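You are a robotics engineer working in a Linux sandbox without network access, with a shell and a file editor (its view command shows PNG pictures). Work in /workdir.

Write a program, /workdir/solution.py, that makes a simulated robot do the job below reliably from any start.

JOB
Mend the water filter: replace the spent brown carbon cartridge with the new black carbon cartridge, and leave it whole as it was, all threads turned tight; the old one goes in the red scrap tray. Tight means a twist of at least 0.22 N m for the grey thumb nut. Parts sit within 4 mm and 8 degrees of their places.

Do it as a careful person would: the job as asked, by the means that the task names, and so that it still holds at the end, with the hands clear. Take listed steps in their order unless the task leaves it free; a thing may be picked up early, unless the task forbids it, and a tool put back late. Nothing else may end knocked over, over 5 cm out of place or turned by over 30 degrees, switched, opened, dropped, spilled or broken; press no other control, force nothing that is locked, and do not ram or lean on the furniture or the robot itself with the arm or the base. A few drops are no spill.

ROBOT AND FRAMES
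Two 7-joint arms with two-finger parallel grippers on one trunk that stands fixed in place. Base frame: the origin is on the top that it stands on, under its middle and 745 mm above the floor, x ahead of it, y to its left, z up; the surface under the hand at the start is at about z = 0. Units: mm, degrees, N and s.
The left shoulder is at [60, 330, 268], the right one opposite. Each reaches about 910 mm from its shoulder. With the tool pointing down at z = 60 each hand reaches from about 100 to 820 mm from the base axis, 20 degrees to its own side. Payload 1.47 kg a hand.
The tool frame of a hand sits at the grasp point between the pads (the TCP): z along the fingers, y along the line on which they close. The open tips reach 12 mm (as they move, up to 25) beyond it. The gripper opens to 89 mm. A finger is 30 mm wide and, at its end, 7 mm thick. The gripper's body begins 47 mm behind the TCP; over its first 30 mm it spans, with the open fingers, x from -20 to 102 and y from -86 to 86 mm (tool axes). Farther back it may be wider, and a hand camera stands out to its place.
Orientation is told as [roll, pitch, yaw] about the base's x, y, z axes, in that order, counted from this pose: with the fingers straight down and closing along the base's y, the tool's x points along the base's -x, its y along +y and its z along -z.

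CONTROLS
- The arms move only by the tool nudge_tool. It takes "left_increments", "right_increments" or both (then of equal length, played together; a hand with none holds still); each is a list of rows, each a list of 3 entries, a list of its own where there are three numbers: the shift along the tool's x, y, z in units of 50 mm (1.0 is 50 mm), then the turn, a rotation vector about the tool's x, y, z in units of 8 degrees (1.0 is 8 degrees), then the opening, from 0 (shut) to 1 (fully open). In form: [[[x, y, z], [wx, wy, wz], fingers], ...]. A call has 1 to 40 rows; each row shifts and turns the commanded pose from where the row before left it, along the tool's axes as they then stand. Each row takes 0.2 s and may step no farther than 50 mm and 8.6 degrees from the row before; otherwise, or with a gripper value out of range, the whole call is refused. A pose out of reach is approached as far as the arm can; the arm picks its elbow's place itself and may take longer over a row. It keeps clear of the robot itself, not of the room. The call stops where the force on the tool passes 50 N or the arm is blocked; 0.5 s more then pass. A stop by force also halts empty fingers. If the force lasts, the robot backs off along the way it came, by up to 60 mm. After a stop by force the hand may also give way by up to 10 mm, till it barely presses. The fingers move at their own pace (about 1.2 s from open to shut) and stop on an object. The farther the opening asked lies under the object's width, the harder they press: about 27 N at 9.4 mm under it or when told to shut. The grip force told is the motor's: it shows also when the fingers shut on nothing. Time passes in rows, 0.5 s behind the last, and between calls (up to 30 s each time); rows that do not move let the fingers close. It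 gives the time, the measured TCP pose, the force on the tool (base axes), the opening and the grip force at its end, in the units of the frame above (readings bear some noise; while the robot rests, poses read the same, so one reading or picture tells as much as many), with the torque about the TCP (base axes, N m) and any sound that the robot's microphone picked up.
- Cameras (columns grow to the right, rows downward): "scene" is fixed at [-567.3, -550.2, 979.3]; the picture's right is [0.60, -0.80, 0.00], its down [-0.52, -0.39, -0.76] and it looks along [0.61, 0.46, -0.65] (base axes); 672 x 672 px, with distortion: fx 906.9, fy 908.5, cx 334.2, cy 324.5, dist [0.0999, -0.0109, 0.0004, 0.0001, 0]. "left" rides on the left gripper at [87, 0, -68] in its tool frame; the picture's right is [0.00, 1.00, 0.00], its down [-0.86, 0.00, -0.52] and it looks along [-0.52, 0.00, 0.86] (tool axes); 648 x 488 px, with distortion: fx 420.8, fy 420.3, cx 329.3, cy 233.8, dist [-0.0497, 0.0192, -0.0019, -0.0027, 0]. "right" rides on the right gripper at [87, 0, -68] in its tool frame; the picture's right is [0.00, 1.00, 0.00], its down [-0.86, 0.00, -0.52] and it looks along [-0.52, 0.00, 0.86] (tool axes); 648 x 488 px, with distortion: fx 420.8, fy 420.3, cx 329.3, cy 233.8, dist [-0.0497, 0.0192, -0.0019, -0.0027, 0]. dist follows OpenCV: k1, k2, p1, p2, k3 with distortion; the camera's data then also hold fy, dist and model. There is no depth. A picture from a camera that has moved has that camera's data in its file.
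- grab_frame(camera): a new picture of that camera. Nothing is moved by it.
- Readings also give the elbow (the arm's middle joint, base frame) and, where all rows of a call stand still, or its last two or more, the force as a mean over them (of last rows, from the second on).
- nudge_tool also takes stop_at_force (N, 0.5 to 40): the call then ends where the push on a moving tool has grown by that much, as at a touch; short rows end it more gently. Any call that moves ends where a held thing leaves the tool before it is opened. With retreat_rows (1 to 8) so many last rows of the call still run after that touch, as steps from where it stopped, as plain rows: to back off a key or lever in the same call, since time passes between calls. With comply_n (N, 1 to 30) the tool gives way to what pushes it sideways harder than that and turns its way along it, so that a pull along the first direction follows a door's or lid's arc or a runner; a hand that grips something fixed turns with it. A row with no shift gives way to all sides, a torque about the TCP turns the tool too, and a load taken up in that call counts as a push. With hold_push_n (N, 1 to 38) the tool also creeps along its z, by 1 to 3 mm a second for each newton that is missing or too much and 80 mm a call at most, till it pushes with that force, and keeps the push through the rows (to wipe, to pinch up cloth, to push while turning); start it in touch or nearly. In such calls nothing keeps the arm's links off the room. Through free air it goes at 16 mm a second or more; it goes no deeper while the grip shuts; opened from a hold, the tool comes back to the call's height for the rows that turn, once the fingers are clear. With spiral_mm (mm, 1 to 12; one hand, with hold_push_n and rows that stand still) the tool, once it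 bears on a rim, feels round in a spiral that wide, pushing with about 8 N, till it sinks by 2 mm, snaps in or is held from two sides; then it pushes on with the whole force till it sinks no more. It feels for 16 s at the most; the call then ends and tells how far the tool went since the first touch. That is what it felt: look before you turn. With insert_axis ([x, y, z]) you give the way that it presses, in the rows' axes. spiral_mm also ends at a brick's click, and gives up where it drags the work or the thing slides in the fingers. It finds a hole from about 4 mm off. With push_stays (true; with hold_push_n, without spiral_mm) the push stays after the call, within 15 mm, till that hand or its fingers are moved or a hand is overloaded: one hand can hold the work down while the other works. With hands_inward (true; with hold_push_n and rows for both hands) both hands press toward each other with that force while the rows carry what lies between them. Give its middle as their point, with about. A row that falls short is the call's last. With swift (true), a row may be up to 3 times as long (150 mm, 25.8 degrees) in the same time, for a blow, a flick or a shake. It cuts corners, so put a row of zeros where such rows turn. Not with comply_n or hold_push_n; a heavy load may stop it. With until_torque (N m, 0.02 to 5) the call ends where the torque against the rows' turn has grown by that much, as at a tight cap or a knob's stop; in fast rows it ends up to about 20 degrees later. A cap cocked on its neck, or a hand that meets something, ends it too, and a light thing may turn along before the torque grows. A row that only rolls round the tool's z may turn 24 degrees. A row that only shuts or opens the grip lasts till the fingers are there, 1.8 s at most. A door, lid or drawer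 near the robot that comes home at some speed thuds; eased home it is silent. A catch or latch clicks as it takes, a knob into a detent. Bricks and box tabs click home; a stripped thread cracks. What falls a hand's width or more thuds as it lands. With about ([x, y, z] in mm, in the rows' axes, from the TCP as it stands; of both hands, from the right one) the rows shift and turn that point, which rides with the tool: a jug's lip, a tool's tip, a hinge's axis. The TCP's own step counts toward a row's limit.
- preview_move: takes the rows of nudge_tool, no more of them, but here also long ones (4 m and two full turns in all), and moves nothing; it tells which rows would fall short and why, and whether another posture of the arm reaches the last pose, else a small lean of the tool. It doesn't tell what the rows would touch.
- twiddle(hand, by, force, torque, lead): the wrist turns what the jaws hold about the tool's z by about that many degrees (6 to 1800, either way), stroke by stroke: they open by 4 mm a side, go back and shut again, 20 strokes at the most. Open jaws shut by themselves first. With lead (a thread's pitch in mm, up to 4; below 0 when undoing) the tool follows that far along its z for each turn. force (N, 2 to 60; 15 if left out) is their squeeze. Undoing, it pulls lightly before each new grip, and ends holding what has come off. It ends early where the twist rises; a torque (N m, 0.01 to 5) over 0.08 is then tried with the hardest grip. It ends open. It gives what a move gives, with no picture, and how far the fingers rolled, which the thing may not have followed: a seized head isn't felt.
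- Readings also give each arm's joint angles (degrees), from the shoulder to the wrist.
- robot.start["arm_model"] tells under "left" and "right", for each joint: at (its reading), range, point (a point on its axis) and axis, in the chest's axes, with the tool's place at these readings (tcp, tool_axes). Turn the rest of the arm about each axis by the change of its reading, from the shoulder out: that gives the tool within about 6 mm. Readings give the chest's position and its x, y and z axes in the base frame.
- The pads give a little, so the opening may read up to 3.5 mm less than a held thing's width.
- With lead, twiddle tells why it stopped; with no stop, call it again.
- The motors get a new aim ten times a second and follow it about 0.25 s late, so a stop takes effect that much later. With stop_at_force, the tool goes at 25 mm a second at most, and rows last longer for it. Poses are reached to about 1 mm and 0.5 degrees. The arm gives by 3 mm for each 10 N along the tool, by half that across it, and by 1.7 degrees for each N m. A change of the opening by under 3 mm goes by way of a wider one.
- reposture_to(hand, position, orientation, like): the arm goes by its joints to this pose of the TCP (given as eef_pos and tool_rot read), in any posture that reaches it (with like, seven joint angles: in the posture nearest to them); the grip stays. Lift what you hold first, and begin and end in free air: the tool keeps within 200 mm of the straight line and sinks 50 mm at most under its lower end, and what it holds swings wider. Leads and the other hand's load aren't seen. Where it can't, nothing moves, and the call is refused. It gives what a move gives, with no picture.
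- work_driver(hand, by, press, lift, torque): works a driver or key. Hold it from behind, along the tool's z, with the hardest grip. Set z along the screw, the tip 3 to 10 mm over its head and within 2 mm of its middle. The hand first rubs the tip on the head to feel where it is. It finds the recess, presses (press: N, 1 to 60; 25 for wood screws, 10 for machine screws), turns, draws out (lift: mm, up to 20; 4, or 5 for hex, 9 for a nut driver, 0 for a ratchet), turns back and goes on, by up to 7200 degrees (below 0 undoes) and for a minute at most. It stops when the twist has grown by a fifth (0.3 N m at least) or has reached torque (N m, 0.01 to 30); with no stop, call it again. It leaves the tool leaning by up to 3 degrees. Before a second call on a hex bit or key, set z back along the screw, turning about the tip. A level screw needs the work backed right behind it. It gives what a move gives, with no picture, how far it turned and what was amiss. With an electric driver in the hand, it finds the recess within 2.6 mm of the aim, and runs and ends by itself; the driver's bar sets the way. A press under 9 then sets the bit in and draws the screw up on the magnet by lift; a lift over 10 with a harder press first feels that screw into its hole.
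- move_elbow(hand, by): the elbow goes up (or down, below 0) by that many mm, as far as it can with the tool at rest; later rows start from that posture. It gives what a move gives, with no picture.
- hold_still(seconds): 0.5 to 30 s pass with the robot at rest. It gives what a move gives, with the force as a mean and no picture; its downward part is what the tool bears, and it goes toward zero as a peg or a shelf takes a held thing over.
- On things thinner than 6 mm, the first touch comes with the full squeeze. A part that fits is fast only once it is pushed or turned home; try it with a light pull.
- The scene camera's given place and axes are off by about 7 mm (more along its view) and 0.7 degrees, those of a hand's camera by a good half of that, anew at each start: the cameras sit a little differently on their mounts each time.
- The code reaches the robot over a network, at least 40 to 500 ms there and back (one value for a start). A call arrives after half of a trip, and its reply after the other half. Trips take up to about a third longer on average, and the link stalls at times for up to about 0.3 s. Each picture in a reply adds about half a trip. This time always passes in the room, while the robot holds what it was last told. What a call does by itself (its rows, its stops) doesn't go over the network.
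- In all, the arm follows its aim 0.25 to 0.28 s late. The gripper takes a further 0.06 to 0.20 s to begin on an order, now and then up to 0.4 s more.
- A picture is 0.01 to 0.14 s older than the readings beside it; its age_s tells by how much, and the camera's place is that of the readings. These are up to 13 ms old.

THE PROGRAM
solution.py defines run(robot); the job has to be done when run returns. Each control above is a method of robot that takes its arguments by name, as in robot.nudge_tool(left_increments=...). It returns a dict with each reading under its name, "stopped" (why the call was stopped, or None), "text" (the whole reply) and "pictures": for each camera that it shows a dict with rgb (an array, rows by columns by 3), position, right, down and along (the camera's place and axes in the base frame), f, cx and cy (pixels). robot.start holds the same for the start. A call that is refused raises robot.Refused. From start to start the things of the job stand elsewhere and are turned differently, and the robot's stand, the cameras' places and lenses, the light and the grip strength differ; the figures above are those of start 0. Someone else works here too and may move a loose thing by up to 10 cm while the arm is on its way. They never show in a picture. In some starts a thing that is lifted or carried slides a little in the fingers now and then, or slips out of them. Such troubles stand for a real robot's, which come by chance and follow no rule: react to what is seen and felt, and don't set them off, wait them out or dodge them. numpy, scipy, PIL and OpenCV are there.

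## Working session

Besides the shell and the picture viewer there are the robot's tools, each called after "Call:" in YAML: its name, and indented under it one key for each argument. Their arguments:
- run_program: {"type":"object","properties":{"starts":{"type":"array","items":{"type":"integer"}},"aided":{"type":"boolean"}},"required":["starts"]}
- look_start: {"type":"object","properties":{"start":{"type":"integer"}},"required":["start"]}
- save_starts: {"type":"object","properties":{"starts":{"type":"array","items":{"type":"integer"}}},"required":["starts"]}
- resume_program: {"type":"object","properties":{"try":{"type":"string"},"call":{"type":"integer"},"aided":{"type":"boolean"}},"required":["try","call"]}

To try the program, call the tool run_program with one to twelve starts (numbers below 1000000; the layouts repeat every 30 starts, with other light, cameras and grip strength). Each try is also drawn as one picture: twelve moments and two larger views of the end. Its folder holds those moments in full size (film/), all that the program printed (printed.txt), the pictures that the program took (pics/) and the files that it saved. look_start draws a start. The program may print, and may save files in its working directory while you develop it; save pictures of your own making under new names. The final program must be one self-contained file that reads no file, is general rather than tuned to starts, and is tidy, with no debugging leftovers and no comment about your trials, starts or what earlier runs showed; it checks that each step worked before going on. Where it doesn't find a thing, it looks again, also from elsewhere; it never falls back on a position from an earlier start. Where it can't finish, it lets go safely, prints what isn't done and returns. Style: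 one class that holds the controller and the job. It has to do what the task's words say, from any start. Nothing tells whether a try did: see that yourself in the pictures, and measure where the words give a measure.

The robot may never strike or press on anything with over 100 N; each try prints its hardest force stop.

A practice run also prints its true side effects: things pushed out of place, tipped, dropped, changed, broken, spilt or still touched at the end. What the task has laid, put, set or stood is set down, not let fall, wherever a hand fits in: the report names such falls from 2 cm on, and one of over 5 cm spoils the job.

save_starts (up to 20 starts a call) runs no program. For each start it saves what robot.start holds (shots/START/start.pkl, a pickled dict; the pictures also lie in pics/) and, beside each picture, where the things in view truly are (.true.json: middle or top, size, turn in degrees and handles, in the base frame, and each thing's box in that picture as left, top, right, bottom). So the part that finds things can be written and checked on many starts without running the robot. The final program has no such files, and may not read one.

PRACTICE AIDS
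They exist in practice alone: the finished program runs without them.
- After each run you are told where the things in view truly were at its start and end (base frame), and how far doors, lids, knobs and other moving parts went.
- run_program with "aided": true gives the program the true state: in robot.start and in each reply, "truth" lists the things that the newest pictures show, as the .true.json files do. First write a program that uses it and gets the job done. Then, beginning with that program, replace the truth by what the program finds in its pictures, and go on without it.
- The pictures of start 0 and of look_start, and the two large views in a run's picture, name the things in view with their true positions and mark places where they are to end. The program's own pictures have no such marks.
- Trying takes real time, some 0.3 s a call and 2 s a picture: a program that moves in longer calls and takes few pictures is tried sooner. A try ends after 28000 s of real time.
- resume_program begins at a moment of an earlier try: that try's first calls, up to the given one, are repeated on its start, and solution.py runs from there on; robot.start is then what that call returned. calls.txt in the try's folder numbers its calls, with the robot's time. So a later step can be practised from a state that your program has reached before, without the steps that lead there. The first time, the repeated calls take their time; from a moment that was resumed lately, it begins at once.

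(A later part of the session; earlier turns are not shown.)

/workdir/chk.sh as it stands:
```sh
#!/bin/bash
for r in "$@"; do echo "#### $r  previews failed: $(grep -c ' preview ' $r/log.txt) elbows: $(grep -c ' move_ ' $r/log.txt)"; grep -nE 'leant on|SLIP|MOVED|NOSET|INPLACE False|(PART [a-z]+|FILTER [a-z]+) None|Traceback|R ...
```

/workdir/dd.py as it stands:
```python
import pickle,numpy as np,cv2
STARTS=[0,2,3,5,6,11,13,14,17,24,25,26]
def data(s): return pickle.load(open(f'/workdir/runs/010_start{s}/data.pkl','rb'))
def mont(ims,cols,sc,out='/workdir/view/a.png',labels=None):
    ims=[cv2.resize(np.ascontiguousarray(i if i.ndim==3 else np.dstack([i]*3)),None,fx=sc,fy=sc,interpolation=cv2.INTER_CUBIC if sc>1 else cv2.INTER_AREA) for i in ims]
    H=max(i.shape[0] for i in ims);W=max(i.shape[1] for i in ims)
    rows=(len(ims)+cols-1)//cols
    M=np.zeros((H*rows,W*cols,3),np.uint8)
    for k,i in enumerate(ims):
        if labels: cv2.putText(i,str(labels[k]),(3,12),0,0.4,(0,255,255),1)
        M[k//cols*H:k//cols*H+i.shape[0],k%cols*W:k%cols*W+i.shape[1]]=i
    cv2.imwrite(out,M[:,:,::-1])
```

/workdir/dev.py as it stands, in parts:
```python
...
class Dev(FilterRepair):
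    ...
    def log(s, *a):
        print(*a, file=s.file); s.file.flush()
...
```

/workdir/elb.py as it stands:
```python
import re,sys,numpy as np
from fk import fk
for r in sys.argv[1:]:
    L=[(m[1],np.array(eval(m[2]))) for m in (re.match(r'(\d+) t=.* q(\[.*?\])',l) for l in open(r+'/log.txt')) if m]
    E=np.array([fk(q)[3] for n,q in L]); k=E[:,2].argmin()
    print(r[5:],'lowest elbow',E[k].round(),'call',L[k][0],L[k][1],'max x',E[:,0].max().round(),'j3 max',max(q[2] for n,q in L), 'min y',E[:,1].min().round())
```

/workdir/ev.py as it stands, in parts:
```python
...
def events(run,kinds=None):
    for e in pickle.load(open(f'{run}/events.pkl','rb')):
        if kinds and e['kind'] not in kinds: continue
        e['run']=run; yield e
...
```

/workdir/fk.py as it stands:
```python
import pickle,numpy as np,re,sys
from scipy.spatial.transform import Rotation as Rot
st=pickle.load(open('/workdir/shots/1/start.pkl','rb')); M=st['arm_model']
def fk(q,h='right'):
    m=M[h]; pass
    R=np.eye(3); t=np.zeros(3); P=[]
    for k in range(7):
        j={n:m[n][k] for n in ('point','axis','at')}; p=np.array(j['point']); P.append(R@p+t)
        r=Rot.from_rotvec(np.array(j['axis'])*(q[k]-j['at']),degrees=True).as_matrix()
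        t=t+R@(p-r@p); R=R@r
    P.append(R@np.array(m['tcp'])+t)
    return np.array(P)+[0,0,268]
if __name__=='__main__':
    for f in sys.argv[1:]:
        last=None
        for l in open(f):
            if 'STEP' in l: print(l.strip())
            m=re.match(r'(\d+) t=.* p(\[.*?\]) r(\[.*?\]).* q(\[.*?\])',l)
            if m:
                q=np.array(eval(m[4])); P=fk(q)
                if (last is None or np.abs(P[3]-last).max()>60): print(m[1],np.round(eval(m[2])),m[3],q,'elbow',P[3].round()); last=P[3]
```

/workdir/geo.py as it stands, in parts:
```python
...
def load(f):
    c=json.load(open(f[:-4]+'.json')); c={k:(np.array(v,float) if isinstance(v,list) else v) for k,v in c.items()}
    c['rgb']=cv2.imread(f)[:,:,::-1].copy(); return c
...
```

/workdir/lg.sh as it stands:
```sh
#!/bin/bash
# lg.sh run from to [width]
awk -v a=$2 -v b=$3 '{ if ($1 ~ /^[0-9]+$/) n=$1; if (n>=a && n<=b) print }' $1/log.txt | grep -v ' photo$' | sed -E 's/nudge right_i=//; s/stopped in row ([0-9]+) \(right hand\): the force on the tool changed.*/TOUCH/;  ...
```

Call:
run_program:
  starts: [63,62,66,38,45,50,51,57,58,115,90,72]
  aided: true

```text
start 63: the program ran to its end; ended at 849 s after 477 calls; force stops 0; side effects: none; picture: runs/021_start63/film.png
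truly, at the start (base frame, mm): water filter base middle [190.0, 53.0, 91.0], turned -108.0 degrees; blue mineral cartridge middle [179.0, 56.0, 47.0], turned -108.0 degrees; new black carbon cartridge middle [98.0, -97.0, 15.0], turned -18.0 degrees; orange spacer disc middle [179.0, 56.0, 98.0], turned -108.0 degrees; white pleated cartridge middle [179.0, 56.0, 119.0], turned -108.0 degrees; clear filter housing middle [179.0, 56.0, 94.0], turned -108.0 degrees; grey thumb nut middle [179.0, 56.0, 163.0], turned -108.0 degrees; yellow end cap middle [179.0, 56.0, 180.0], turned -108.0 degrees; spent brown carbon cartridge middle [179.0, 56.0, 77.0], turned -108.0 degrees; purifier scrap top [261.0, 240.0, 4.0], turned -90.0 degrees; water filter leaflet middle [474.0, 107.0, 133.0], turned -99.0 degrees; red scrap tray middle [261.0, 240.0, 6.0], turned -90.0 degrees
truly, at the end (base frame, mm): water filter base middle [191.0, 52.0, 91.0], turned -108.0 degrees; blue mineral cartridge middle [180.0, 56.0, 47.0], turned -107.0 degrees; new black carbon cartridge middle [180.0, 55.0, 77.0], turned 125.0 degrees; orange spacer disc middle [180.0, 55.0, 98.0], turned -167.0 degrees; white pleated cartridge middle [180.0, 55.0, 119.0], turned -107.0 degrees; clear filter housing middle [181.0, 56.0, 94.0], turned -123.0 degrees; grey thumb nut middle [180.0, 56.0, 163.0], turned -119.0 degrees; yellow end cap middle [180.0, 56.0, 180.0], turned -109.0 degrees; spent brown carbon cartridge middle [262.0, 239.0, 19.0], turned 70.0 degrees; purifier scrap top [261.0, 240.0, 4.0], turned -90.0 degrees; red scrap tray middle [261.0, 240.0, 6.0], turned -90.0 degrees; water filter leaflet middle [474.0, 107.0, 133.0], turned -99.0 degrees; green tray middle [261.0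, -218.0, 6.0], turned -96.0 degrees
The filter is mended.

start 62: the program ran to its end; ended at 640 s after 425 calls; force stops 0; side effects: none; picture: runs/021_start62/film.png
truly, at the start (base frame, mm): water filter base middle [191.0, -83.0, 91.0], turned -70.0 degrees; blue mineral cartridge middle [180.0, -87.0, 47.0], turned -70.0 degrees; new black carbon cartridge middle [284.0, -329.0, 19.0], turned 143.0 degrees; orange spacer disc middle [180.0, -87.0, 98.0], turned -70.0 degrees; clear filter housing middle [180.0, -87.0, 94.0], turned -70.0 degrees; grey thumb nut middle [180.0, -87.0, 163.0], turned -70.0 degrees; yellow end cap middle [180.0, -87.0, 180.0], turned -70.0 degrees; spent brown carbon cartridge middle [180.0, -87.0, 77.0], turned -70.0 degrees; purifier scrap top [265.0, 188.0, 4.0], turned -92.0 degrees; water filter leaflet middle [478.0, -5.0, 133.0], turned -94.0 degrees; green tray middle [250.0, -311.0, 6.0], turned -77.0 degrees
truly, at the end (base frame, mm): water filter base middle [191.0, -82.0, 91.0], turned -71.0 degrees; blue mineral cartridge middle [180.0, -86.0, 47.0], turned -71.0 degrees; new black carbon cartridge middle [180.0, -87.0, 77.0], turned -34.0 degrees; orange spacer disc middle [179.0, -86.0, 98.0], turned -72.0 degrees; clear filter housing middle [180.0, -86.0, 94.0], turned -72.0 degrees; grey thumb nut middle [180.0, -86.0, 163.0], turned -85.0 degrees; yellow end cap middle [180.0, -86.0, 180.0], turned -73.0 degrees; spent brown carbon cartridge middle [264.0, 186.0, 19.0], turned 179.0 degrees; purifier scrap top [265.0, 188.0, 4.0], turned -92.0 degrees; green tray middle [250.0, -311.0, 6.0], turned -77.0 degrees; water filter leaflet middle [478.0, -5.0, 133.0], turned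 -94.0 degrees; red scrap tray middle [265.0, 188.0, 6.0], turned -92.0 degrees
The filter is mended.

start 66: the program ran to its end; ended at 785 s after 460 calls; force stops 0; side effects: none; picture: runs/021_start66/film.png
truly, at the start (base frame, mm): water filter base middle [239.0, -119.0, 91.0], turned -106.0 degrees; blue mineral cartridge middle [228.0, -116.0, 47.0], turned -106.0 degrees; new black carbon cartridge middle [205.0, -312.0, 19.0], turned 147.0 degrees; orange spacer disc middle [228.0, -116.0, 98.0], turned -106.0 degrees; white pleated cartridge middle [228.0, -116.0, 119.0], turned -106.0 degrees; clear filter housing middle [228.0, -116.0, 94.0], turned -106.0 degrees; grey thumb nut middle [228.0, -116.0, 163.0], turned -106.0 degrees; yellow end cap middle [228.0, -116.0, 180.0], turned -106.0 degrees; spent brown carbon cartridge middle [228.0, -116.0, 77.0], turned -106.0 degrees; purifier scrap top [265.0, 148.0, 4.0], turned -103.0 degrees; water filter leaflet middle [495.0, -86.0, 133.0], turned -99.0 degrees; red scrap tray middle [265.0, 148.0, 6.0], turned -103.0 degrees; green tray middle [238.0, -302.0, 6.0], turned -89.0 degrees
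truly, at the end (base frame, mm): water filter base middle [239.0, -118.0, 91.0], turned -108.0 degrees; blue mineral cartridge middle [228.0, -114.0, 47.0], turned -108.0 degrees; new black carbon cartridge middle [228.0, -113.0, 77.0], turned -101.0 degrees; orange spacer disc middle [228.0, -114.0, 98.0], turned 121.0 degrees; white pleated cartridge middle [228.0, -114.0, 119.0], turned -119.0 degrees; clear filter housing middle [228.0, -113.0, 94.0], turned -108.0 degrees; grey thumb nut middle [228.0, -114.0, 163.0], turned -132.0 degrees; yellow end cap middle [228.0, -114.0, 180.0], turned -106.0 degrees; spent brown carbon cartridge middle [264.0, 150.0, 19.0], turned 159.0 degrees; purifier scrap top [265.0, 148.0, 4.0], turned -103.0 degrees; green tray middle [238.0, -302.0, 6.0], turned -89.0 degrees; water filter leaflet middle [495.0, -86.0, 133.0], turned -99.0 degrees; red scrap tray middle [265.0, 148.0, 6.0], turned -103.0 degrees
The filter is mended.

start 38: the program ran to its end; ended at 619 s after 412 calls; force stops 0; side effects: none; picture: runs/021_start38/film.png
truly, at the start (base frame, mm): water filter base middle [195.0, 9.0, 91.0], turned -60.0 degrees; blue mineral cartridge middle [185.0, 4.0, 47.0], turned -60.0 degrees; new black carbon cartridge middle [296.0, -239.0, 19.0], turned -77.0 degrees; orange spacer disc middle [185.0, 4.0, 98.0], turned -60.0 degrees; white pleated cartridge middle [185.0, 4.0, 119.0], turned -60.0 degrees; clear filter housing middle [185.0, 4.0, 94.0], turned -60.0 degrees; grey thumb nut middle [185.0, 4.0, 163.0], turned -60.0 degrees; yellow end cap middle [185.0, 4.0, 180.0], turned -60.0 degrees; spent brown carbon cartridge middle [185.0, 4.0, 77.0], turned -60.0 degrees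; purifier scrap top [261.0, 221.0, 4.0], turned -84.0 degrees; water filter leaflet middle [478.0, 70.0, 133.0], turned -83.0 degrees; green tray middle [261.0, -219.0, 6.0], turned -88.0 degrees; red scrap tray middle [261.0, 221.0, 6.0], turned -84.0 degrees
truly, at the end (base frame, mm): water filter base middle [193.0, 10.0, 91.0], turned -60.0 degrees; blue mineral cartridge middle [183.0, 4.0, 47.0], turned -60.0 degrees; new black carbon cartridge middle [184.0, 5.0, 77.0], turned -39.0 degrees; orange spacer disc middle [184.0, 5.0, 98.0], turned -60.0 degrees; white pleated cartridge middle [184.0, 5.0, 119.0], turned -70.0 degrees; clear filter housing middle [183.0, 4.0, 94.0], turned -61.0 degrees; grey thumb nut middle [184.0, 4.0, 163.0], turned -75.0 degrees; yellow end cap middle [184.0, 4.0, 180.0], turned -66.0 degrees; spent brown carbon cartridge middle [271.0, 205.0, 19.0], turned 99.0 degrees; purifier scrap top [261.0, 221.0, 4.0], turned -84.0 degrees; red scrap tray middle [261.0, 221.0, 6.0], turned -84.0 degrees; water filter leaflet middle [478.0, 70.0, 133.0], turned -83.0 degrees; green tray middle [261.0, -219.0, 6.0], turned -88.0 degrees
The filter is mended.

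start 45: the program ran to its end; ended at 682 s after 428 calls; force stops 0; side effects: none; picture: runs/021_start45/film.png
truly, at the start (base frame, mm): water filter base middle [217.0, -63.0, 91.0], turned -126.0 degrees; blue mineral cartridge middle [208.0, -56.0, 47.0], turned -126.0 degrees; new black carbon cartridge middle [257.0, -311.0, 19.0], turned 55.0 degrees; orange spacer disc middle [208.0, -56.0, 98.0], turned -126.0 degrees; clear filter housing middle [208.0, -56.0, 94.0], turned -126.0 degrees; grey thumb nut middle [208.0, -56.0, 163.0], turned -126.0 degrees; yellow end cap middle [208.0, -56.0, 180.0], turned -126.0 degrees; spent brown carbon cartridge middle [208.0, -56.0, 77.0], turned -126.0 degrees; purifier scrap top [265.0, 156.0, 4.0], turned -94.0 degrees; water filter leaflet middle [485.0, 29.0, 133.0], turned -100.0 degrees; red scrap tray middle [265.0, 156.0, 6.0], turned -94.0 degrees; green tray middle [257.0, -311.0, 6.0], turned -125.0 degrees
truly, at the end (base frame, mm): water filter base middle [217.0, -63.0, 91.0], turned -126.0 degrees; blue mineral cartridge middle [208.0, -56.0, 47.0], turned -126.0 degrees; new black carbon cartridge middle [207.0, -56.0, 77.0], turned 141.0 degrees; orange spacer disc middle [207.0, -57.0, 98.0], turned -138.0 degrees; clear filter housing middle [207.0, -56.0, 94.0], turned -127.0 degrees; grey thumb nut middle [208.0, -56.0, 163.0], turned -142.0 degrees; yellow end cap middle [208.0, -56.0, 180.0], turned -127.0 degrees; spent brown carbon cartridge middle [262.0, 155.0, 19.0], turned -41.0 degrees; purifier scrap top [265.0, 156.0, 4.0], turned -94.0 degrees; water filter leaflet middle [485.0, 29.0, 133.0], turned -100.0 degrees; red scrap tray middle [265.0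, 156.0, 6.0], turned -94.0 degrees; green tray middle [257.0, -311.0, 6.0], turned -125.0 degrees
The filter is mended.

start 50: the program ran to its end; ended at 172 s after 121 calls; force stops 0; side effects: none; picture: runs/021_start50/film.png
truly, at the start (base frame, mm): water filter base middle [221.0, -34.0, 91.0], turned -104.0 degrees; blue mineral cartridge middle [210.0, -31.0, 47.0], turned -104.0 degrees; new black carbon cartridge middle [283.0, -229.0, 19.0], turned 99.0 degrees; orange spacer disc middle [210.0, -31.0, 98.0], turned -104.0 degrees; white pleated cartridge middle [210.0, -31.0, 119.0], turned -104.0 degrees; clear filter housing middle [210.0, -31.0, 94.0], turned -104.0 degrees; grey thumb nut middle [210.0, -31.0, 163.0], turned -104.0 degrees; yellow end cap middle [210.0, -31.0, 180.0], turned -104.0 degrees; spent brown carbon cartridge middle [210.0, -31.0, 77.0], turned -104.0 degrees; purifier scrap top [270.0, 169.0, 4.0], turned -91.0 degrees; water filter leaflet middle [492.0, -5.0, 133.0], turned -98.0 degrees; red scrap tray middle [270.0, 169.0, 6.0], turned -91.0 degrees; green tray middle [262.0, -236.0, 6.0], turned -93.0 degrees
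truly, at the end (base frame, mm): water filter base middle [221.0, -34.0, 91.0], turned -104.0 degrees; blue mineral cartridge middle [210.0, -31.0, 47.0], turned -104.0 degrees; new black carbon cartridge middle [283.0, -229.0, 19.0], turned 99.0 degrees; orange spacer disc middle [210.0, -31.0, 98.0], turned -104.0 degrees; white pleated cartridge middle [210.0, -31.0, 119.0], turned -104.0 degrees; clear filter housing middle [210.0, -31.0, 94.0], turned -104.0 degrees; grey thumb nut middle [109.0, -5.0, 7.0], turned 130.0 degrees; yellow end cap middle [169.0, 89.0, 8.0], turned -81.0 degrees; spent brown carbon cartridge middle [210.0, -31.0, 77.0], turned -104.0 degrees; purifier scrap top [270.0, 169.0, 4.0], turned -91.0 degrees; red scrap tray middle [270.0, 169.0, 6.0], turned -91.0 degrees; green tray middle [262.0, -236.0, 6.0], turned -93.0 degrees; water filter leaflet middle [492.0, -5.0, 133.0], turned -98.0 degrees
the thumb nut slipped out of the fingers
Stopped: the hand cannot get at the thumb nut. Not done: take off the thumb nut; take off the housing; take off the white cartridge; take off the orange spacer; put the brown cartridge in the red tray; fit the black cartridge; fit the orange spacer; fit the white cartridge; fit the housing; fit the thumb nut; fit the end cap.

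start 51: the program ran to its end; ended at 616 s after 413 calls; force stops 0; side effects: none; picture: runs/021_start51/film.png
truly, at the start (base frame, mm): water filter base middle [194.0, -36.0, 91.0], turned -50.0 degrees; blue mineral cartridge middle [185.0, -43.0, 47.0], turned -50.0 degrees; new black carbon cartridge middle [207.0, -243.0, 19.0], turned 122.0 degrees; orange spacer disc middle [185.0, -43.0, 98.0], turned -50.0 degrees; clear filter housing middle [185.0, -43.0, 94.0], turned -50.0 degrees; grey thumb nut middle [185.0, -43.0, 163.0], turned -50.0 degrees; yellow end cap middle [185.0, -43.0, 180.0], turned -50.0 degrees; spent brown carbon cartridge middle [185.0, -43.0, 77.0], turned -50.0 degrees; purifier scrap top [261.0, 220.0, 4.0], turned -104.0 degrees; water filter leaflet middle [479.0, -12.0, 133.0], turned -91.0 degrees; green tray middle [231.0, -232.0, 6.0], turned -91.0 degrees; red scrap tray middle [261.0, 220.0, 6.0], turned -104.0 degrees
truly, at the end (base frame, mm): water filter base middle [194.0, -36.0, 91.0], turned -50.0 degrees; blue mineral cartridge middle [185.0, -43.0, 47.0], turned -50.0 degrees; new black carbon cartridge middle [184.0, -43.0, 77.0], turned -62.0 degrees; orange spacer disc middle [184.0, -43.0, 98.0], turned -57.0 degrees; clear filter housing middle [185.0, -43.0, 94.0], turned -50.0 degrees; grey thumb nut middle [185.0, -43.0, 163.0], turned -61.0 degrees; yellow end cap middle [185.0, -43.0, 180.0], turned -51.0 degrees; spent brown carbon cartridge middle [262.0, 221.0, 19.0], turned -147.0 degrees; purifier scrap top [261.0, 220.0, 4.0], turned -104.0 degrees; green tray middle [231.0, -232.0, 6.0], turned -91.0 degrees; water filter leaflet middle [479.0, -12.0,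 133.0], turned -91.0 degrees; red scrap tray middle [261.0, 220.0, 6.0], turned -104.0 degrees
The filter is mended.

start 57: the program ran to its end; ended at 579 s after 426 calls; force stops 0; side effects: none; picture: runs/021_start57/film.png
truly, at the start (base frame, mm): water filter base middle [229.0, -18.0, 91.0], turned -55.0 degrees; blue mineral cartridge middle [219.0, -24.0, 47.0], turned -55.0 degrees; new black carbon cartridge middle [289.0, -206.0, 19.0], turned -25.0 degrees; orange spacer disc middle [219.0, -24.0, 98.0], turned -55.0 degrees; white pleated cartridge middle [219.0, -24.0, 119.0], turned -55.0 degrees; clear filter housing middle [219.0, -24.0, 94.0], turned -55.0 degrees; grey thumb nut middle [219.0, -24.0, 163.0], turned -55.0 degrees; yellow end cap middle [219.0, -24.0, 180.0], turned -55.0 degrees; spent brown carbon cartridge middle [219.0, -24.0, 77.0], turned -55.0 degrees; purifier scrap top [262.0, 238.0, 4.0], turned -83.0 degrees; water filter leaflet middle [485.0, -27.0, 133.0], turned -91.0 degrees; red scrap tray middle [262.0, 238.0, 6.0], turned -83.0 degrees; green tray middle [278.0, -233.0, 6.0], turned -60.0 degrees
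truly, at the end (base frame, mm): water filter base middle [229.0, -17.0, 91.0], turned -55.0 degrees; blue mineral cartridge middle [220.0, -24.0, 47.0], turned -55.0 degrees; new black carbon cartridge middle [219.0, -23.0, 77.0], turned -141.0 degrees; orange spacer disc middle [220.0, -23.0, 98.0], turned -55.0 degrees; white pleated cartridge middle [220.0, -24.0, 119.0], turned -54.0 degrees; clear filter housing middle [219.0, -23.0, 94.0], turned -55.0 degrees; grey thumb nut middle [219.0, -24.0, 163.0], turned -64.0 degrees; yellow end cap middle [219.0, -24.0, 180.0], turned -55.0 degrees; spent brown carbon cartridge middle [263.0, 236.0, 19.0], turned -147.0 degrees; purifier scrap top [262.0, 238.0, 4.0], turned -83.0 degrees; water filter leaflet middle [485.0, -27.0, 133.0], turned -91.0 degrees; green tray middle [278.0, -234.0, 6.0], turned -60.0 degrees; red scrap tray middle [262.0, 238.0, 6.0], turned -83.0 degrees
The filter is mended.

start 58: the program ran to its end; ended at 669 s after 413 calls; force stops 0; side effects: none; picture: runs/021_start58/film.png
truly, at the start (base frame, mm): water filter base middle [191.0, -38.0, 91.0], turned -44.0 degrees; blue mineral cartridge middle [183.0, -46.0, 47.0], turned -44.0 degrees; new black carbon cartridge middle [213.0, -219.0, 19.0], turned 127.0 degrees; orange spacer disc middle [183.0, -46.0, 98.0], turned -44.0 degrees; white pleated cartridge middle [183.0, -46.0, 119.0], turned -44.0 degrees; clear filter housing middle [183.0, -46.0, 94.0], turned -44.0 degrees; grey thumb nut middle [183.0, -46.0, 163.0], turned -44.0 degrees; yellow end cap middle [183.0, -46.0, 180.0], turned -44.0 degrees; spent brown carbon cartridge middle [183.0, -46.0, 77.0], turned -44.0 degrees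; purifier scrap top [271.0, 220.0, 4.0], turned -99.0 degrees; water filter leaflet middle [496.0, -11.0, 133.0], turned -101.0 degrees; red scrap tray middle [271.0, 220.0, 6.0], turned -99.0 degrees; green tray middle [216.0, -229.0, 6.0], turned -89.0 degrees
truly, at the end (base frame, mm): water filter base middle [191.0, -36.0, 91.0], turned -43.0 degrees; blue mineral cartridge middle [183.0, -45.0, 47.0], turned -43.0 degrees; new black carbon cartridge middle [184.0, -45.0, 77.0], turned 118.0 degrees; orange spacer disc middle [183.0, -44.0, 98.0], turned 7.0 degrees; white pleated cartridge middle [183.0, -44.0, 119.0], turned -39.0 degrees; clear filter housing middle [183.0, -44.0, 94.0], turned -43.0 degrees; grey thumb nut middle [183.0, -45.0, 163.0], turned -53.0 degrees; yellow end cap middle [183.0, -45.0, 180.0], turned -41.0 degrees; spent brown carbon cartridge middle [272.0, 219.0, 19.0], turned -141.0 degrees; purifier scrap top [271.0, 220.0, 4.0], turned -99.0 degrees; green tray middle [216.0, -229.0, 6.0], turned -89.0 degrees; water filter leaflet middle [496.0, -11.0, 133.0], turned -101.0 degrees; red scrap tray middle [271.0, 220.0, 6.0], turned -99.0 degrees
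The filter is mended.

start 115: the program ran to its end; ended at 699 s after 434 calls; force stops 0; side effects: none; picture: runs/021_start115/film.png
truly, at the start (base frame, mm): water filter base middle [32.0, -163.0, 91.0], turned -110.0 degrees; blue mineral cartridge middle [21.0, -159.0, 47.0], turned -110.0 degrees; new black carbon cartridge middle [196.0, -195.0, 15.0], turned 115.0 degrees; orange spacer disc middle [21.0, -159.0, 98.0], turned -110.0 degrees; white pleated cartridge middle [21.0, -159.0, 119.0], turned -110.0 degrees; clear filter housing middle [21.0, -159.0, 94.0], turned -110.0 degrees; grey thumb nut middle [21.0, -159.0, 163.0], turned -110.0 degrees; yellow end cap middle [21.0, -159.0, 180.0], turned -110.0 degrees; spent brown carbon cartridge middle [21.0, -159.0, 77.0], turned -110.0 degrees; purifier scrap top [218.0, 103.0, 4.0], turned -99.0 degrees; water filter leaflet middle [428.0, -67.0, 133.0], turned -90.0 degrees; red scrap tray middle [218.0, 103.0, 6.0], turned -99.0 degrees; green tray middle [214.0, -311.0, 6.0], turned -94.0 degrees
truly, at the end (base frame, mm): water filter base middle [32.0, -163.0, 91.0], turned -111.0 degrees; blue mineral cartridge middle [21.0, -159.0, 47.0], turned -111.0 degrees; new black carbon cartridge middle [20.0, -159.0, 77.0], turned -138.0 degrees; orange spacer disc middle [21.0, -159.0, 98.0], turned -108.0 degrees; white pleated cartridge middle [21.0, -159.0, 119.0], turned 178.0 degrees; clear filter housing middle [21.0, -160.0, 94.0], turned -161.0 degrees; grey thumb nut middle [21.0, -159.0, 163.0], turned 165.0 degrees; yellow end cap middle [21.0, -159.0, 180.0], turned 178.0 degrees; spent brown carbon cartridge middle [217.0, 105.0, 19.0], turned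 -113.0 degrees; purifier scrap top [218.0, 103.0, 4.0], turned -99.0 degrees; green tray middle [214.0, -311.0, 6.0], turned -94.0 degrees; red scrap tray middle [218.0, 103.0, 6.0], turned -99.0 degrees; water filter leaflet middle [428.0, -67.0, 133.0], turned -90.0 degrees
the orange spacer slipped out of the fingers
The filter is mended.

start 90: the program ran to its end; ended at 655 s after 430 calls; force stops 0; side effects: none; picture: runs/021_start90/film.png
truly, at the start (base frame, mm): water filter base middle [157.0, -12.0, 91.0], turned -108.0 degrees; blue mineral cartridge middle [146.0, -8.0, 47.0], turned -108.0 degrees; new black carbon cartridge middle [103.0, -221.0, 15.0], turned -158.0 degrees; orange spacer disc middle [146.0, -8.0, 98.0], turned -108.0 degrees; white pleated cartridge middle [146.0, -8.0, 119.0], turned -108.0 degrees; clear filter housing middle [146.0, -8.0, 94.0], turned -108.0 degrees; grey thumb nut middle [146.0, -8.0, 163.0], turned -108.0 degrees; yellow end cap middle [146.0, -8.0, 180.0], turned -108.0 degrees; spent brown carbon cartridge middle [146.0, -8.0, 77.0], turned -108.0 degrees; purifier scrap top [261.0, 190.0, 4.0], turned -90.0 degrees; water filter leaflet middle [478.0, 10.0, 133.0], turned -99.0 degrees; red scrap tray middle [261.0, 190.0, 6.0], turned -90.0 degrees
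truly, at the end (base frame, mm): water filter base middle [157.0, -11.0, 91.0], turned -108.0 degrees; blue mineral cartridge middle [146.0, -8.0, 47.0], turned -108.0 degrees; new black carbon cartridge middle [145.0, -8.0, 77.0], turned 137.0 degrees; orange spacer disc middle [145.0, -7.0, 98.0], turned -108.0 degrees; white pleated cartridge middle [146.0, -9.0, 119.0], turned -108.0 degrees; clear filter housing middle [145.0, -8.0, 94.0], turned -90.0 degrees; grey thumb nut middle [146.0, -8.0, 163.0], turned -152.0 degrees; yellow end cap middle [146.0, -8.0, 180.0], turned -110.0 degrees; spent brown carbon cartridge middle [261.0, 186.0, 19.0], turned -154.0 degrees; purifier scrap top [261.0, 190.0, 4.0], turned -90.0 degrees; red scrap tray middle [261.0, 190.0, 6.0], turned -90.0 degrees; water filter leaflet middle [478.0, 10.0, 133.0], turned -99.0 degrees; green tray middle [247.0, -269.0, 6.0], turned -96.0 degrees
The filter is mended.

start 72: the program ran to its end; ended at 411 s after 254 calls; force stops 0; side effects: none; picture: runs/021_start72/film.png
truly, at the start (base frame, mm): water filter base middle [215.0, -22.0, 91.0], turned -116.0 degrees; blue mineral cartridge middle [205.0, -17.0, 47.0], turned -116.0 degrees; new black carbon cartridge middle [32.0, -159.0, 15.0], turned -152.0 degrees; orange spacer disc middle [205.0, -17.0, 98.0], turned -116.0 degrees; white pleated cartridge middle [205.0, -17.0, 119.0], turned -116.0 degrees; clear filter housing middle [205.0, -17.0, 94.0], turned -116.0 degrees; grey thumb nut middle [205.0, -17.0, 163.0], turned -116.0 degrees; yellow end cap middle [205.0, -17.0, 180.0], turned -116.0 degrees; spent brown carbon cartridge middle [205.0, -17.0, 77.0], turned -116.0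 degrees; purifier scrap top [263.0, 234.0, 4.0], turned -91.0 degrees; water filter leaflet middle [474.0, 68.0, 133.0], turned -98.0 degrees; red scrap tray middle [263.0, 234.0, 6.0], turned -91.0 degrees; green tray middle [229.0, -243.0, 6.0], turned -89.0 degrees
truly, at the end (base frame, mm): water filter base middle [215.0, -22.0, 91.0], turned -116.0 degrees; blue mineral cartridge middle [205.0, -17.0, 47.0], turned -116.0 degrees; new black carbon cartridge middle [44.0, -63.0, 15.0], turned 169.0 degrees; orange spacer disc middle [200.0, -377.0, 6.0], turned -180.0 degrees; clear filter housing middle [376.0, -232.0, 62.0], turned -164.0 degrees; grey thumb nut middle [105.0, 104.0, 7.0], turned -93.0 degrees; yellow end cap middle [201.0, 104.0, 8.0], turned -99.0 degrees; spent brown carbon cartridge middle [261.0, 235.0, 19.0], turned 77.0 degrees; purifier scrap top [263.0, 234.0, 4.0], turned -91.0 degrees; water filter leaflet middle [474.0, 68.0, 133.0], turned -98.0 degrees; green tray middle [229.0, -243.0, 6.0], turned -89.0 degrees; red scrap tray middle [263.0, 234.0, 6.0], turned -91.0 degrees
the black cartridge slipped out of the fingers
Stopped: the hand cannot get at the black cartridge. Not done: fit the black cartridge; fit the orange spacer; fit the white cartridge; fit the housing; fit the thumb nut; fit the end cap.
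```

```bash
cd /workdir; ./chk.sh runs/021_* 2>&1 | grep -v "fingers rolled\|lowest elbow"; python3 elb.py runs/021_* | cut -c1-130;  ./lg.sh runs/021_start50 110 125 200; ./lg.sh runs/021_start72 225 260 200
```

```text
#### runs/021_start115  previews failed: 0 elbows: 6
187: SLIP spacer [123. -42. 151. -10. 35.]
203: NOSET [120. -40. 0.] wood
#### runs/021_start38  previews failed: 0 elbows: 3
#### runs/021_start45  previews failed: 0 elbows: 6
336: INPLACE False
#### runs/021_start50  previews failed: 0 elbows: 1
114: SLIP nut [130. 47. 152. 135. 0.]
#### runs/021_start51  previews failed: 0 elbows: 5
#### runs/021_start57  previews failed: 0 elbows: 5
#### runs/021_start58  previews failed: 0 elbows: 4
#### runs/021_start62  previews failed: 0 elbows: 4
#### runs/021_start63  previews failed: 0 elbows: 6
#### runs/021_start66  previews failed: 0 elbows: 10
269: PART spacer None true [ 72. -84. 0.] guess [ 103.4 -151.9 0. ] tilt 0 q (0.32,0.0)
285: NOSET [ 104. -152. 0.] wood
#### runs/021_start72  previews failed: 0 elbows: 5
248: SLIP new [ 84. -104. 206. 38. 35.]
#### runs/021_start90  previews failed: 0 elbows: 3
021_start115 lowest elbow [-166. -518.  315.] call 371 [ 46 -89  38 165  39 101  88] max x 287.0 j3 max 49 min y -586.0
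021_start38 lowest elbow [ -44. -513.  478.] call 305 [ 63 -55  10 163   9  72 -19] max x 155.0 j3 max 50 min y -524.0
021_start45 lowest elbow [ -96. -497.  459.] call 307 [ 53 -59  28 161  25  76 -25] max x 149.0 j3 max 50 min y -527.0
021_start50 lowest elbow [ 104. -212.  538.] call 57 [ 66  15   9 137  -5  28  -6] max x 149.0 j3 max 32 min y -446.0
021_start51 lowest elbow [ 123. -524.  485.] call 239 [104 -53 -16 163 -52  63 -92] max x 158.0 j3 max 57 min y -524.0
021_start57 lowest elbow [ 182. -164.  483.] call 217 [ 49  34  18 112  52  25  76] max x 182.0 j3 max 48 min y -519.0
021_start58 lowest elbow [ 150. -113.  451.] call 255 [ 70  42 -11  93   2  81 -10] max x 194.0 j3 max 37 min y -520.0
021_start62 lowest elbow [-160. -353.  467.] call 36 [ 14 -56  36 148  30  83  90] max x 149.0 j3 max 41 min y -530.0
021_start63 lowest elbow [ 211. -178.  475.] call 211 [ 38  37  30 113  39  20  84] max x 214.0 j3 max 63 min y -436.0
021_start66 lowest elbow [-205. -464.  251.] call 278 [ 17 -96 -75 176 -75  96 -61] max x 181.0 j3 max 48 min y -577.0
021_start72 lowest elbow [ 178. -161.  483.] call 215 [ 51  34  16 112  54  26  75] max x 178.0 j3 max 52 min y -520.0
021_start90 lowest elbow [-135. -334.  493.] call 37 [ 13 -47  49 139  34  79  89] max x 148.0 j3 max 56 min y -430.0
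110 t=159/332 3 p[209.6,-31.3,195.3] r[0,0,18] F[-1.9,-0.1,-0.6] T0.03 w36.5 q[79,-25,-14,146,-7,59,-129] e554 
111 t=160/334 1 p[209.2,-31.3,193.4] r[0,0,18] F[-1.8,-0.5,0.5] T-0.02 w36.5 q[79,-25,-14,146,-7,58,-129] e555 
112 t=161/337 4 p[209.7,-31.5,225.2] r[0,0,18] F[0.2,-0.7,0.2] T0.02 w36.5 q[78,-27,-13,143,-7,64,-129] e553 
114 t=165/341 18 p[130.1,46.9,151.9] r[0,0,-45] F[-0.2,0.3,-1.1] T0.0 w24.8 q[73,-10,6,141,2,49,-57] e565 stopped in row 12 (right hand): the held thing left the tool; the commanded pose is now the me
 SLIP nut [130. 47. 152. 135. 0.]
115 t=166/342 1 p[130.9,47.0,152.6] r[0,0,-45] F[0.2,0.5,0.0] T0.01 w55.9 q[73,-10,6,141,2,50,-57] e565 
117 t=168/343 4 p[131.1,46.7,163.7] r[0,0,-40] F[-0.6,1.1,0.1] T0.0 w88.7 q[73,-12,6,140,2,51,-62] e566 
118 t=169/344 1 p[131.1,46.7,163.6] r[0,0,-40] F[-0.8,0.0,-0.3] T0.02 w88.7 q[73,-12,6,140,2,51,-62] e566 
 PART nut [107.9 -4.7 0. ] true [109. -5. 0.] guess [130.1 46.9 0. ] tilt 180 q (0.95,0.66)
120 t=170/346 1 p[131.1,46.7,163.6] r[0,0,-40] F[-0.7,0.5,0.0] T0.04 w88.7 q[73,-12,6,140,2,51,-62] e566 
121 t=172/348 4 p[131.9,47.0,195.1] r[0,0,-40] F[-0.2,-0.6,0.2] T-0.01 w88.7 q[73,-14,6,137,2,57,-62] e566 
 PART old [261. 235.1 4. ] true [261. 235. 4.] guess [261.3 234.9 4. ] tilt 0 q (0.95,0.9)
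=== STEP 6 new install call 225
227 t=375/562 15 p[204.1,-15.6,249.0] r[0,0,155] F[0.1,-0.5,-0.4] T0.01 w88.8 q[61,-25,4,138,2,67,89] e553 
228 t=376/563 1 p[204.1,-15.3,249.1] r[0,0,155] F[-0.8,-0.2,-0.8] T0.0 w88.8 q[61,-25,4,138,2,67,89] e556 
 FILTER blue [205.6 -17. 0. ] blue [205. -17. 32.] base [215.0,-22.0,91.0] -116.0
231 t=381/567 16 p[34.3,-157.4,81.0] r[0,-35,-171] F[0.2,0.4,-0.3] T0.02 w74.0 q[77,-32,-16,175,24,60,40] e543 
232 t=382/568 1 p[34.4,-157.3,81.0] r[0,-35,-171] F[0.0,0.1,0.1] T0.0 w74.0 q[77,-33,-16,175,24,59,40] e543 
 PART new [ 31.8 -158.9 0. ] true [ 32. -159. 0.] guess [ 33.1 -160.7 0. ] tilt 0 q (0.95,0.69)
234 t=384/571 1 p[34.4,-156.1,67.0] r[0,-35,-171] F[0.5,-0.5,-0.1] T0.0 w74.0 q[79,-29,-16,175,26,55,38] e548 
235 t=385/572 1 p[34.2,-158.5,65.6] r[0,-35,-171] F[0.2,0.4,0.6] T0.0 w74.0 q[79,-29,-16,176,26,55,37] e550 
236 t=386/572 1 p[34.2,-158.4,65.7] r[0,-35,-171] F[-0.1,0.0,0.3] T0.02 w74.0 q[79,-29,-16,176,26,55,37] e550 
237 t=388/577 7 stop_at=4.0 p[35.5,-158.7,35.6] r[0,-35,-171] F[0.6,0.8,0.5] T0.01 w74.0 q[83,-19,-18,176,32,47,30] e565 
238 t=389/578 1 p[35.5,-158.8,35.6] r[0,-35,-171] F[0.5,-0.2,0.3] T0.0 w74.0 q[83,-19,-18,176,32,47,30] e561 
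239 t=390/579 1 p[34.1,-158.5,35.4] r[0,-35,-171] F[-0.2,-0.5,0.8] T0.02 w74.0 q[83,-19,-18,176,33,47,30] e561 
240 t=392/580 1 p[34.2,-158.4,35.6] r[0,-35,-171] F[0.7,1.6,0.6] T0.01 w54.4 q[83,-19,-18,176,33,47,30] e561 
241 t=393/583 4 p[34.5,-158.7,72.9] r[0,-35,-171] F[0.2,0.4,0.5] T-0.02 w54.4 q[78,-31,-17,176,24,57,39] e544 
243 t=396/586 19 p[84.5,-103.6,206.0] r[0,-35,-142] F[-0.4,-0.5,0.2] T-0.01 w42.8 q[84,-22,-16,143,12,88,29] e557 stopped in row 9 (right hand): the held thing left the tool; the commanded pose is now
 SLIP new [ 84. -104. 206. 38. 35.]
244 t=398/587 1 p[83.9,-103.6,205.5] r[0,-35,-142] F[0.2,0.2,0.3] T0.0 w74.0 q[84,-22,-16,143,12,88,29] e555 
246 t=401/589 9 p[84.8,-103.5,179.7] r[0,0,-156] F[0.0,-0.6,-0.2] T-0.01 w88.9 q[79,-51,4,165,4,66,57] e494 
247 t=402/589 1 p[84.8,-103.4,180.2] r[0,0,-156] F[-0.4,-0.2,-0.4] T0.02 w88.9 q[79,-51,4,165,4,66,57] e493 
 PART new [ 44.2 -62.9 0. ] true [ 44. -63. 0.] guess [ 84.5 -103.6 0. ] tilt 180 q (0.95,0.66)
250 t=406/593 11 p[206.4,-18.8,249.2] r[0,0,-145] F[-0.4,0.2,-0.2] T0.02 w88.9 q[77,-26,-11,138,-5,68,34] e554 
251 t=408/594 1 p[206.2,-18.9,249.2] r[0,0,-145] F[0.3,0.8,-0.4] T0.01 w88.9 q[77,-26,-11,138,-5,68,34] e554 
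 FILTER blue [205.1 -16.8 0. ] blue [205. -17. 32.] base [215.0,-22.0,91.0] -116.0
253 t=410/597 1 p[206.2,-18.9,249.2] r[0,0,-145] F[-0.1,0.8,-0.4] T0.0 w88.9 q[77,-26,-11,138,-5,68,34] e554 
254 t=411/598 4 p[205.6,-18.2,280.5] r[0,0,-145] F[0.3,-1.2,-0.5] T0.0 w88.9 q[77,-27,-10,133,-4,73,34] e554 
```

View /workdir/runs/021_start72/film.png

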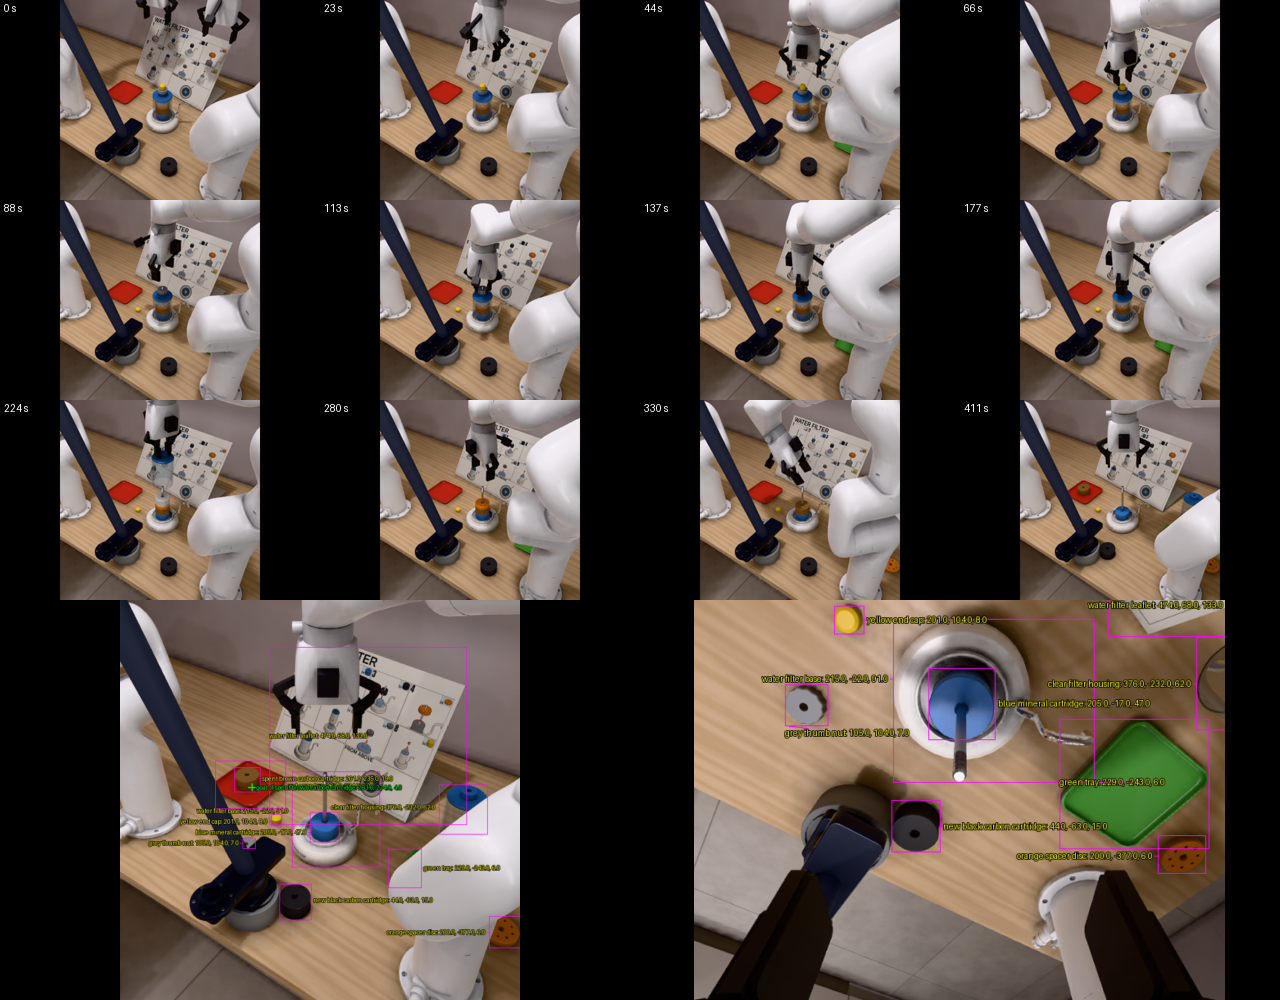

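View /workdir/runs/021_start50/film.png

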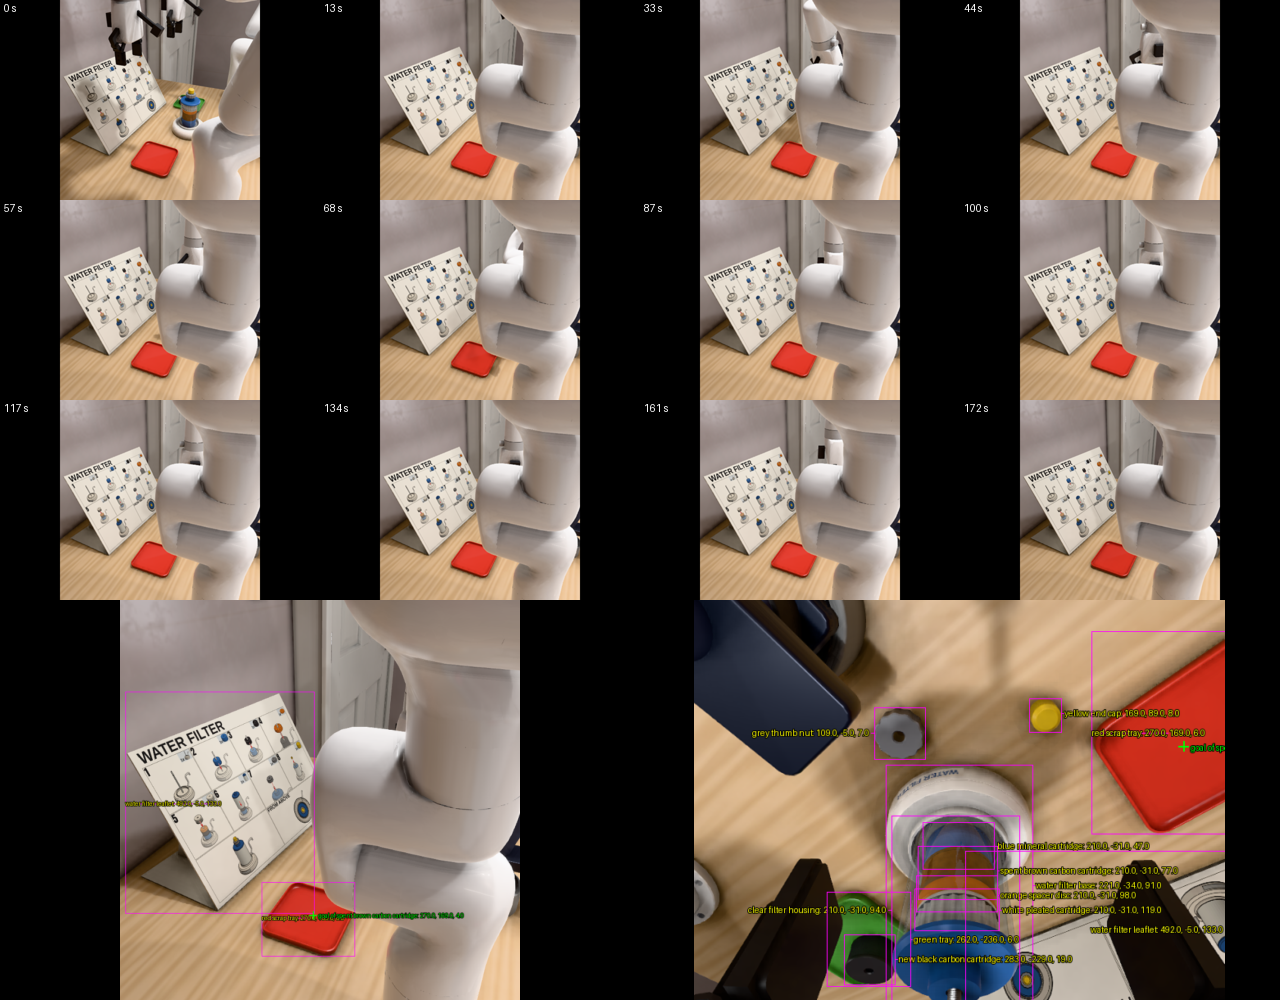

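```bash
cd /workdir && python3 - <<'E'
import pickle,numpy as np
from PIL import Image
ev=pickle.load(open('runs/021_start50/events.pkl','rb'))
e=ev[-1]; print(e['pic'],e['truth']['grey thumb nut'])
ims=[]
import glob
def crop(run,name,which,S=70):
    ev=[e for e in pickle.load(open(f'runs/{run}/events.pkl','rb')) if name in e['truth']]
    fs=sorted(glob.glob(f'runs/{run}/pics/*_right.png'))[1:]
    import re
    photos=[int(l.split()[0]) for l in open(f'runs/{run}/log.txt') if re.match(r'\d+ photo',l)]
    e=which(ev); f=fs[photos.index(e['pic'])]
    b=e['truth'][name]['box']; c=((b[0]+b[2])//2,(b[1]+b[3])//2)
    print(f,e['truth'][name])
    return Image.open(f).convert('RGB').crop((c[0]-S,c[1]-S,c[0]+S,c[1]+S)).resize((420,420),Image.LANCZOS)
ims.append(crop('021_start50','grey thumb nut',lambda ev:[e for e in ev if e.get('name')=='nut' and e['kind']=='part'][-1],50))
ims.append(crop('021_start51','grey thumb nut',lambda ev:[e for e in ev if e.get('name')=='nut' and e['kind']=='part'][-1],80))
ims.append(crop('021_start72','new black carbon cartridge',lambda ev:[e for e in ev if e.get('name')=='new' and e['kind']=='part'][-1],70))
ims.append(crop('021_start72','new black carbon cartridge',lambda ev:[e for e in ev if e.get('name')=='new' and e['kind']=='part'][-2],130))
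Image.fromarray(np.hstack([np.array(i) for i in ims])).save('flip.png')
E
```

```text
119 {'name': 'grey thumb nut', 'centre': [109.0, -5.0, 7.0], 'size': [38.0, 38.0, 14.0], 'yaw': 130.0, 'tilt': 180, 'foot_top_z': [0.0, 14.0]}Traceback (most recent call last):
  File "<stdin>", line 16, in <module>
  File "<stdin>", line 13, in crop
KeyError: 'box'
```

View /workdir/flip.png

```text
The path /workdir/flip.png does not exist. Please provide a valid path.
```

```bash
cd /workdir && cat ev.py; python3 - <<'E'
import pickle,numpy as np,json
from PIL import Image
ims=[]
import glob,re
def crop(run,name,which,S=70):
    ev=[e for e in pickle.load(open(f'runs/{run}/events.pkl','rb')) if name in e['truth']]
    fs=sorted(glob.glob(f'runs/{run}/pics/*_right.png'))[1:]
    photos=[int(l.split()[0]) for l in open(f'runs/{run}/log.txt') if re.match(r'\d+ photo',l)]
    e=which(ev); f=fs[photos.index(e['pic'])]
    cam=json.load(open(f[:-3]+'json')); d=np.array(e['truth'][name]['centre'])-cam['position']
    c=(int(cam['cx']+cam['f']*(d@cam['right'])/(d@cam['along'])),int(cam['cy']+cam['f']*(d@cam['down'])/(d@cam['along'])))
    print(f,e['truth'][name])
    return Image.open(f).convert('RGB').crop((c[0]-S,c[1]-S,c[0]+S,c[1]+S)).resize((400,400),Image.LANCZOS)
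ims.append(crop('021_start50','grey thumb nut',lambda ev:[e for e in ev if e.get('name')=='nut' and e['kind']=='part'][-1],55))
ims.append(crop('021_start51','grey thumb nut',lambda ev:[e for e in ev if e.get('name')=='nut' and e['kind']=='part'][-1],80))
ims.append(crop('021_start72','new black carbon cartridge',lambda ev:[e for e in ev if e.get('name')=='new' and e['kind']=='part'][-1],70))
ims.append(crop('021_start72','new black carbon cartridge',lambda ev:[e for e in ev if e.get('name')=='new' and e['kind']=='part'][-2],130))
Image.fromarray(np.hstack([np.array(i) for i in ims])).save('flip.png')
E
```

```text
import pickle,glob,json,copy,sys,importlib
from main import *
from dd import mont
import geo
TRUE = dict(blue='blue mineral cartridge', old='spent brown carbon cartridge', new='new black carbon cartridge', spacer='orange spacer disc', pleated='white pleated cartridge', housing='clear filter housing', nut='grey thumb nut', cap='yellow end cap')
def events(run,kinds=None):
    for e in pickle.load(open(f'{run}/events.pkl','rb')):
        if kinds and e['kind'] not in kinds: continue
        e['run']=run; yield e
def picfile(run,n):
    calls=[int(l.split()[0]) for l in open(run+'/log.txt') if l.strip().endswith(' photo')]
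    fs=sorted(glob.glob(run+'/pics/*_right.png'),key=lambda f:int(f.split('/')[-1].split('_')[0]))
    return fs[len(fs)-len(calls)+calls.index(n)]
def setup(e):
    j=FilterRepair(SimpleNamespace(start=e['reading'])); j.__dict__.update(copy.deepcopy(e['state']))
    try: j.ground=pickle.load(open(e['run']+'/state0.pkl','rb'))['ground']
    except Exception:
        g=sorted(glob.glob(e['run']+'/state*.pkl'))
        if g: j.ground=pickle.load(open(g[0],'rb'))['ground']
    p=geo.load(picfile(e['run'],e['pic'])); v=j.developed(p); v.rgb=p['rgb']
    return j,v
def true(e,n):
    t=e['truth'].get(TRUE[n]); return None if t is None else np.array(t['centre'])-PARTS[n].height/2*UP
def draw(j,v,items,box=None,gain=True,sc=2):
    im=v.rgb
    if gain: im=np.uint8(255*(im/255)**.7)
    im=cv2.resize(im,None,fx=sc,fy=sc,interpolation=cv2.INTER_CUBIC); allp=[]
    for rings,o,R,col in items:
        P,N=j.outline(v,rings,o,R,j.mount); uv=j.project(v,o+P@R.T); allp.append(uv)
        for a in uv: cv2.circle(im,tuple((a*sc+(sc-1)/2).round().astype(int)),1,col,-1)
    if box:
        c=np.vstack(allp).mean(0); c=np.clip(c,np.array(box)/2,v.size-np.array(box)/2); x0,y0=((c-np.array(box)/2)*sc).astype(int); im=im[y0:y0+box[1]*sc,x0:x0+box[0]*sc]
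    return im
runs/021_start50/pics/142_right.png {'name': 'grey thumb nut', 'centre': [109.0, -5.0, 7.0], 'size': [38.0, 38.0, 14.0], 'yaw': 130.0, 'tilt': 180, 'foot_top_z': [0.0, 14.0]}
runs/021_start51/pics/379_right.png {'name': 'grey thumb nut', 'centre': [169.0, 87.0, 7.0], 'size': [38.0, 38.0, 14.0], 'yaw': -38.0, 'tilt': 0, 'foot_top_z': [0.0, 14.0]}
runs/021_start72/pics/288_right.png {'name': 'new black carbon cartridge', 'centre': [44.0, -63.0, 15.0], 'size': [56.0, 56.0, 30.0], 'yaw': 169.0, 'tilt': 180, 'foot_top_z': [0.0, 30.0]}
runs/021_start72/pics/272_right.png {'name': 'new black carbon cartridge', 'centre': [32.0, -159.0, 15.0], 'size': [56.0, 56.0, 30.0], 'yaw': -152.0, 'tilt': 0, 'foot_top_z': [0.0, 30.0]}
```

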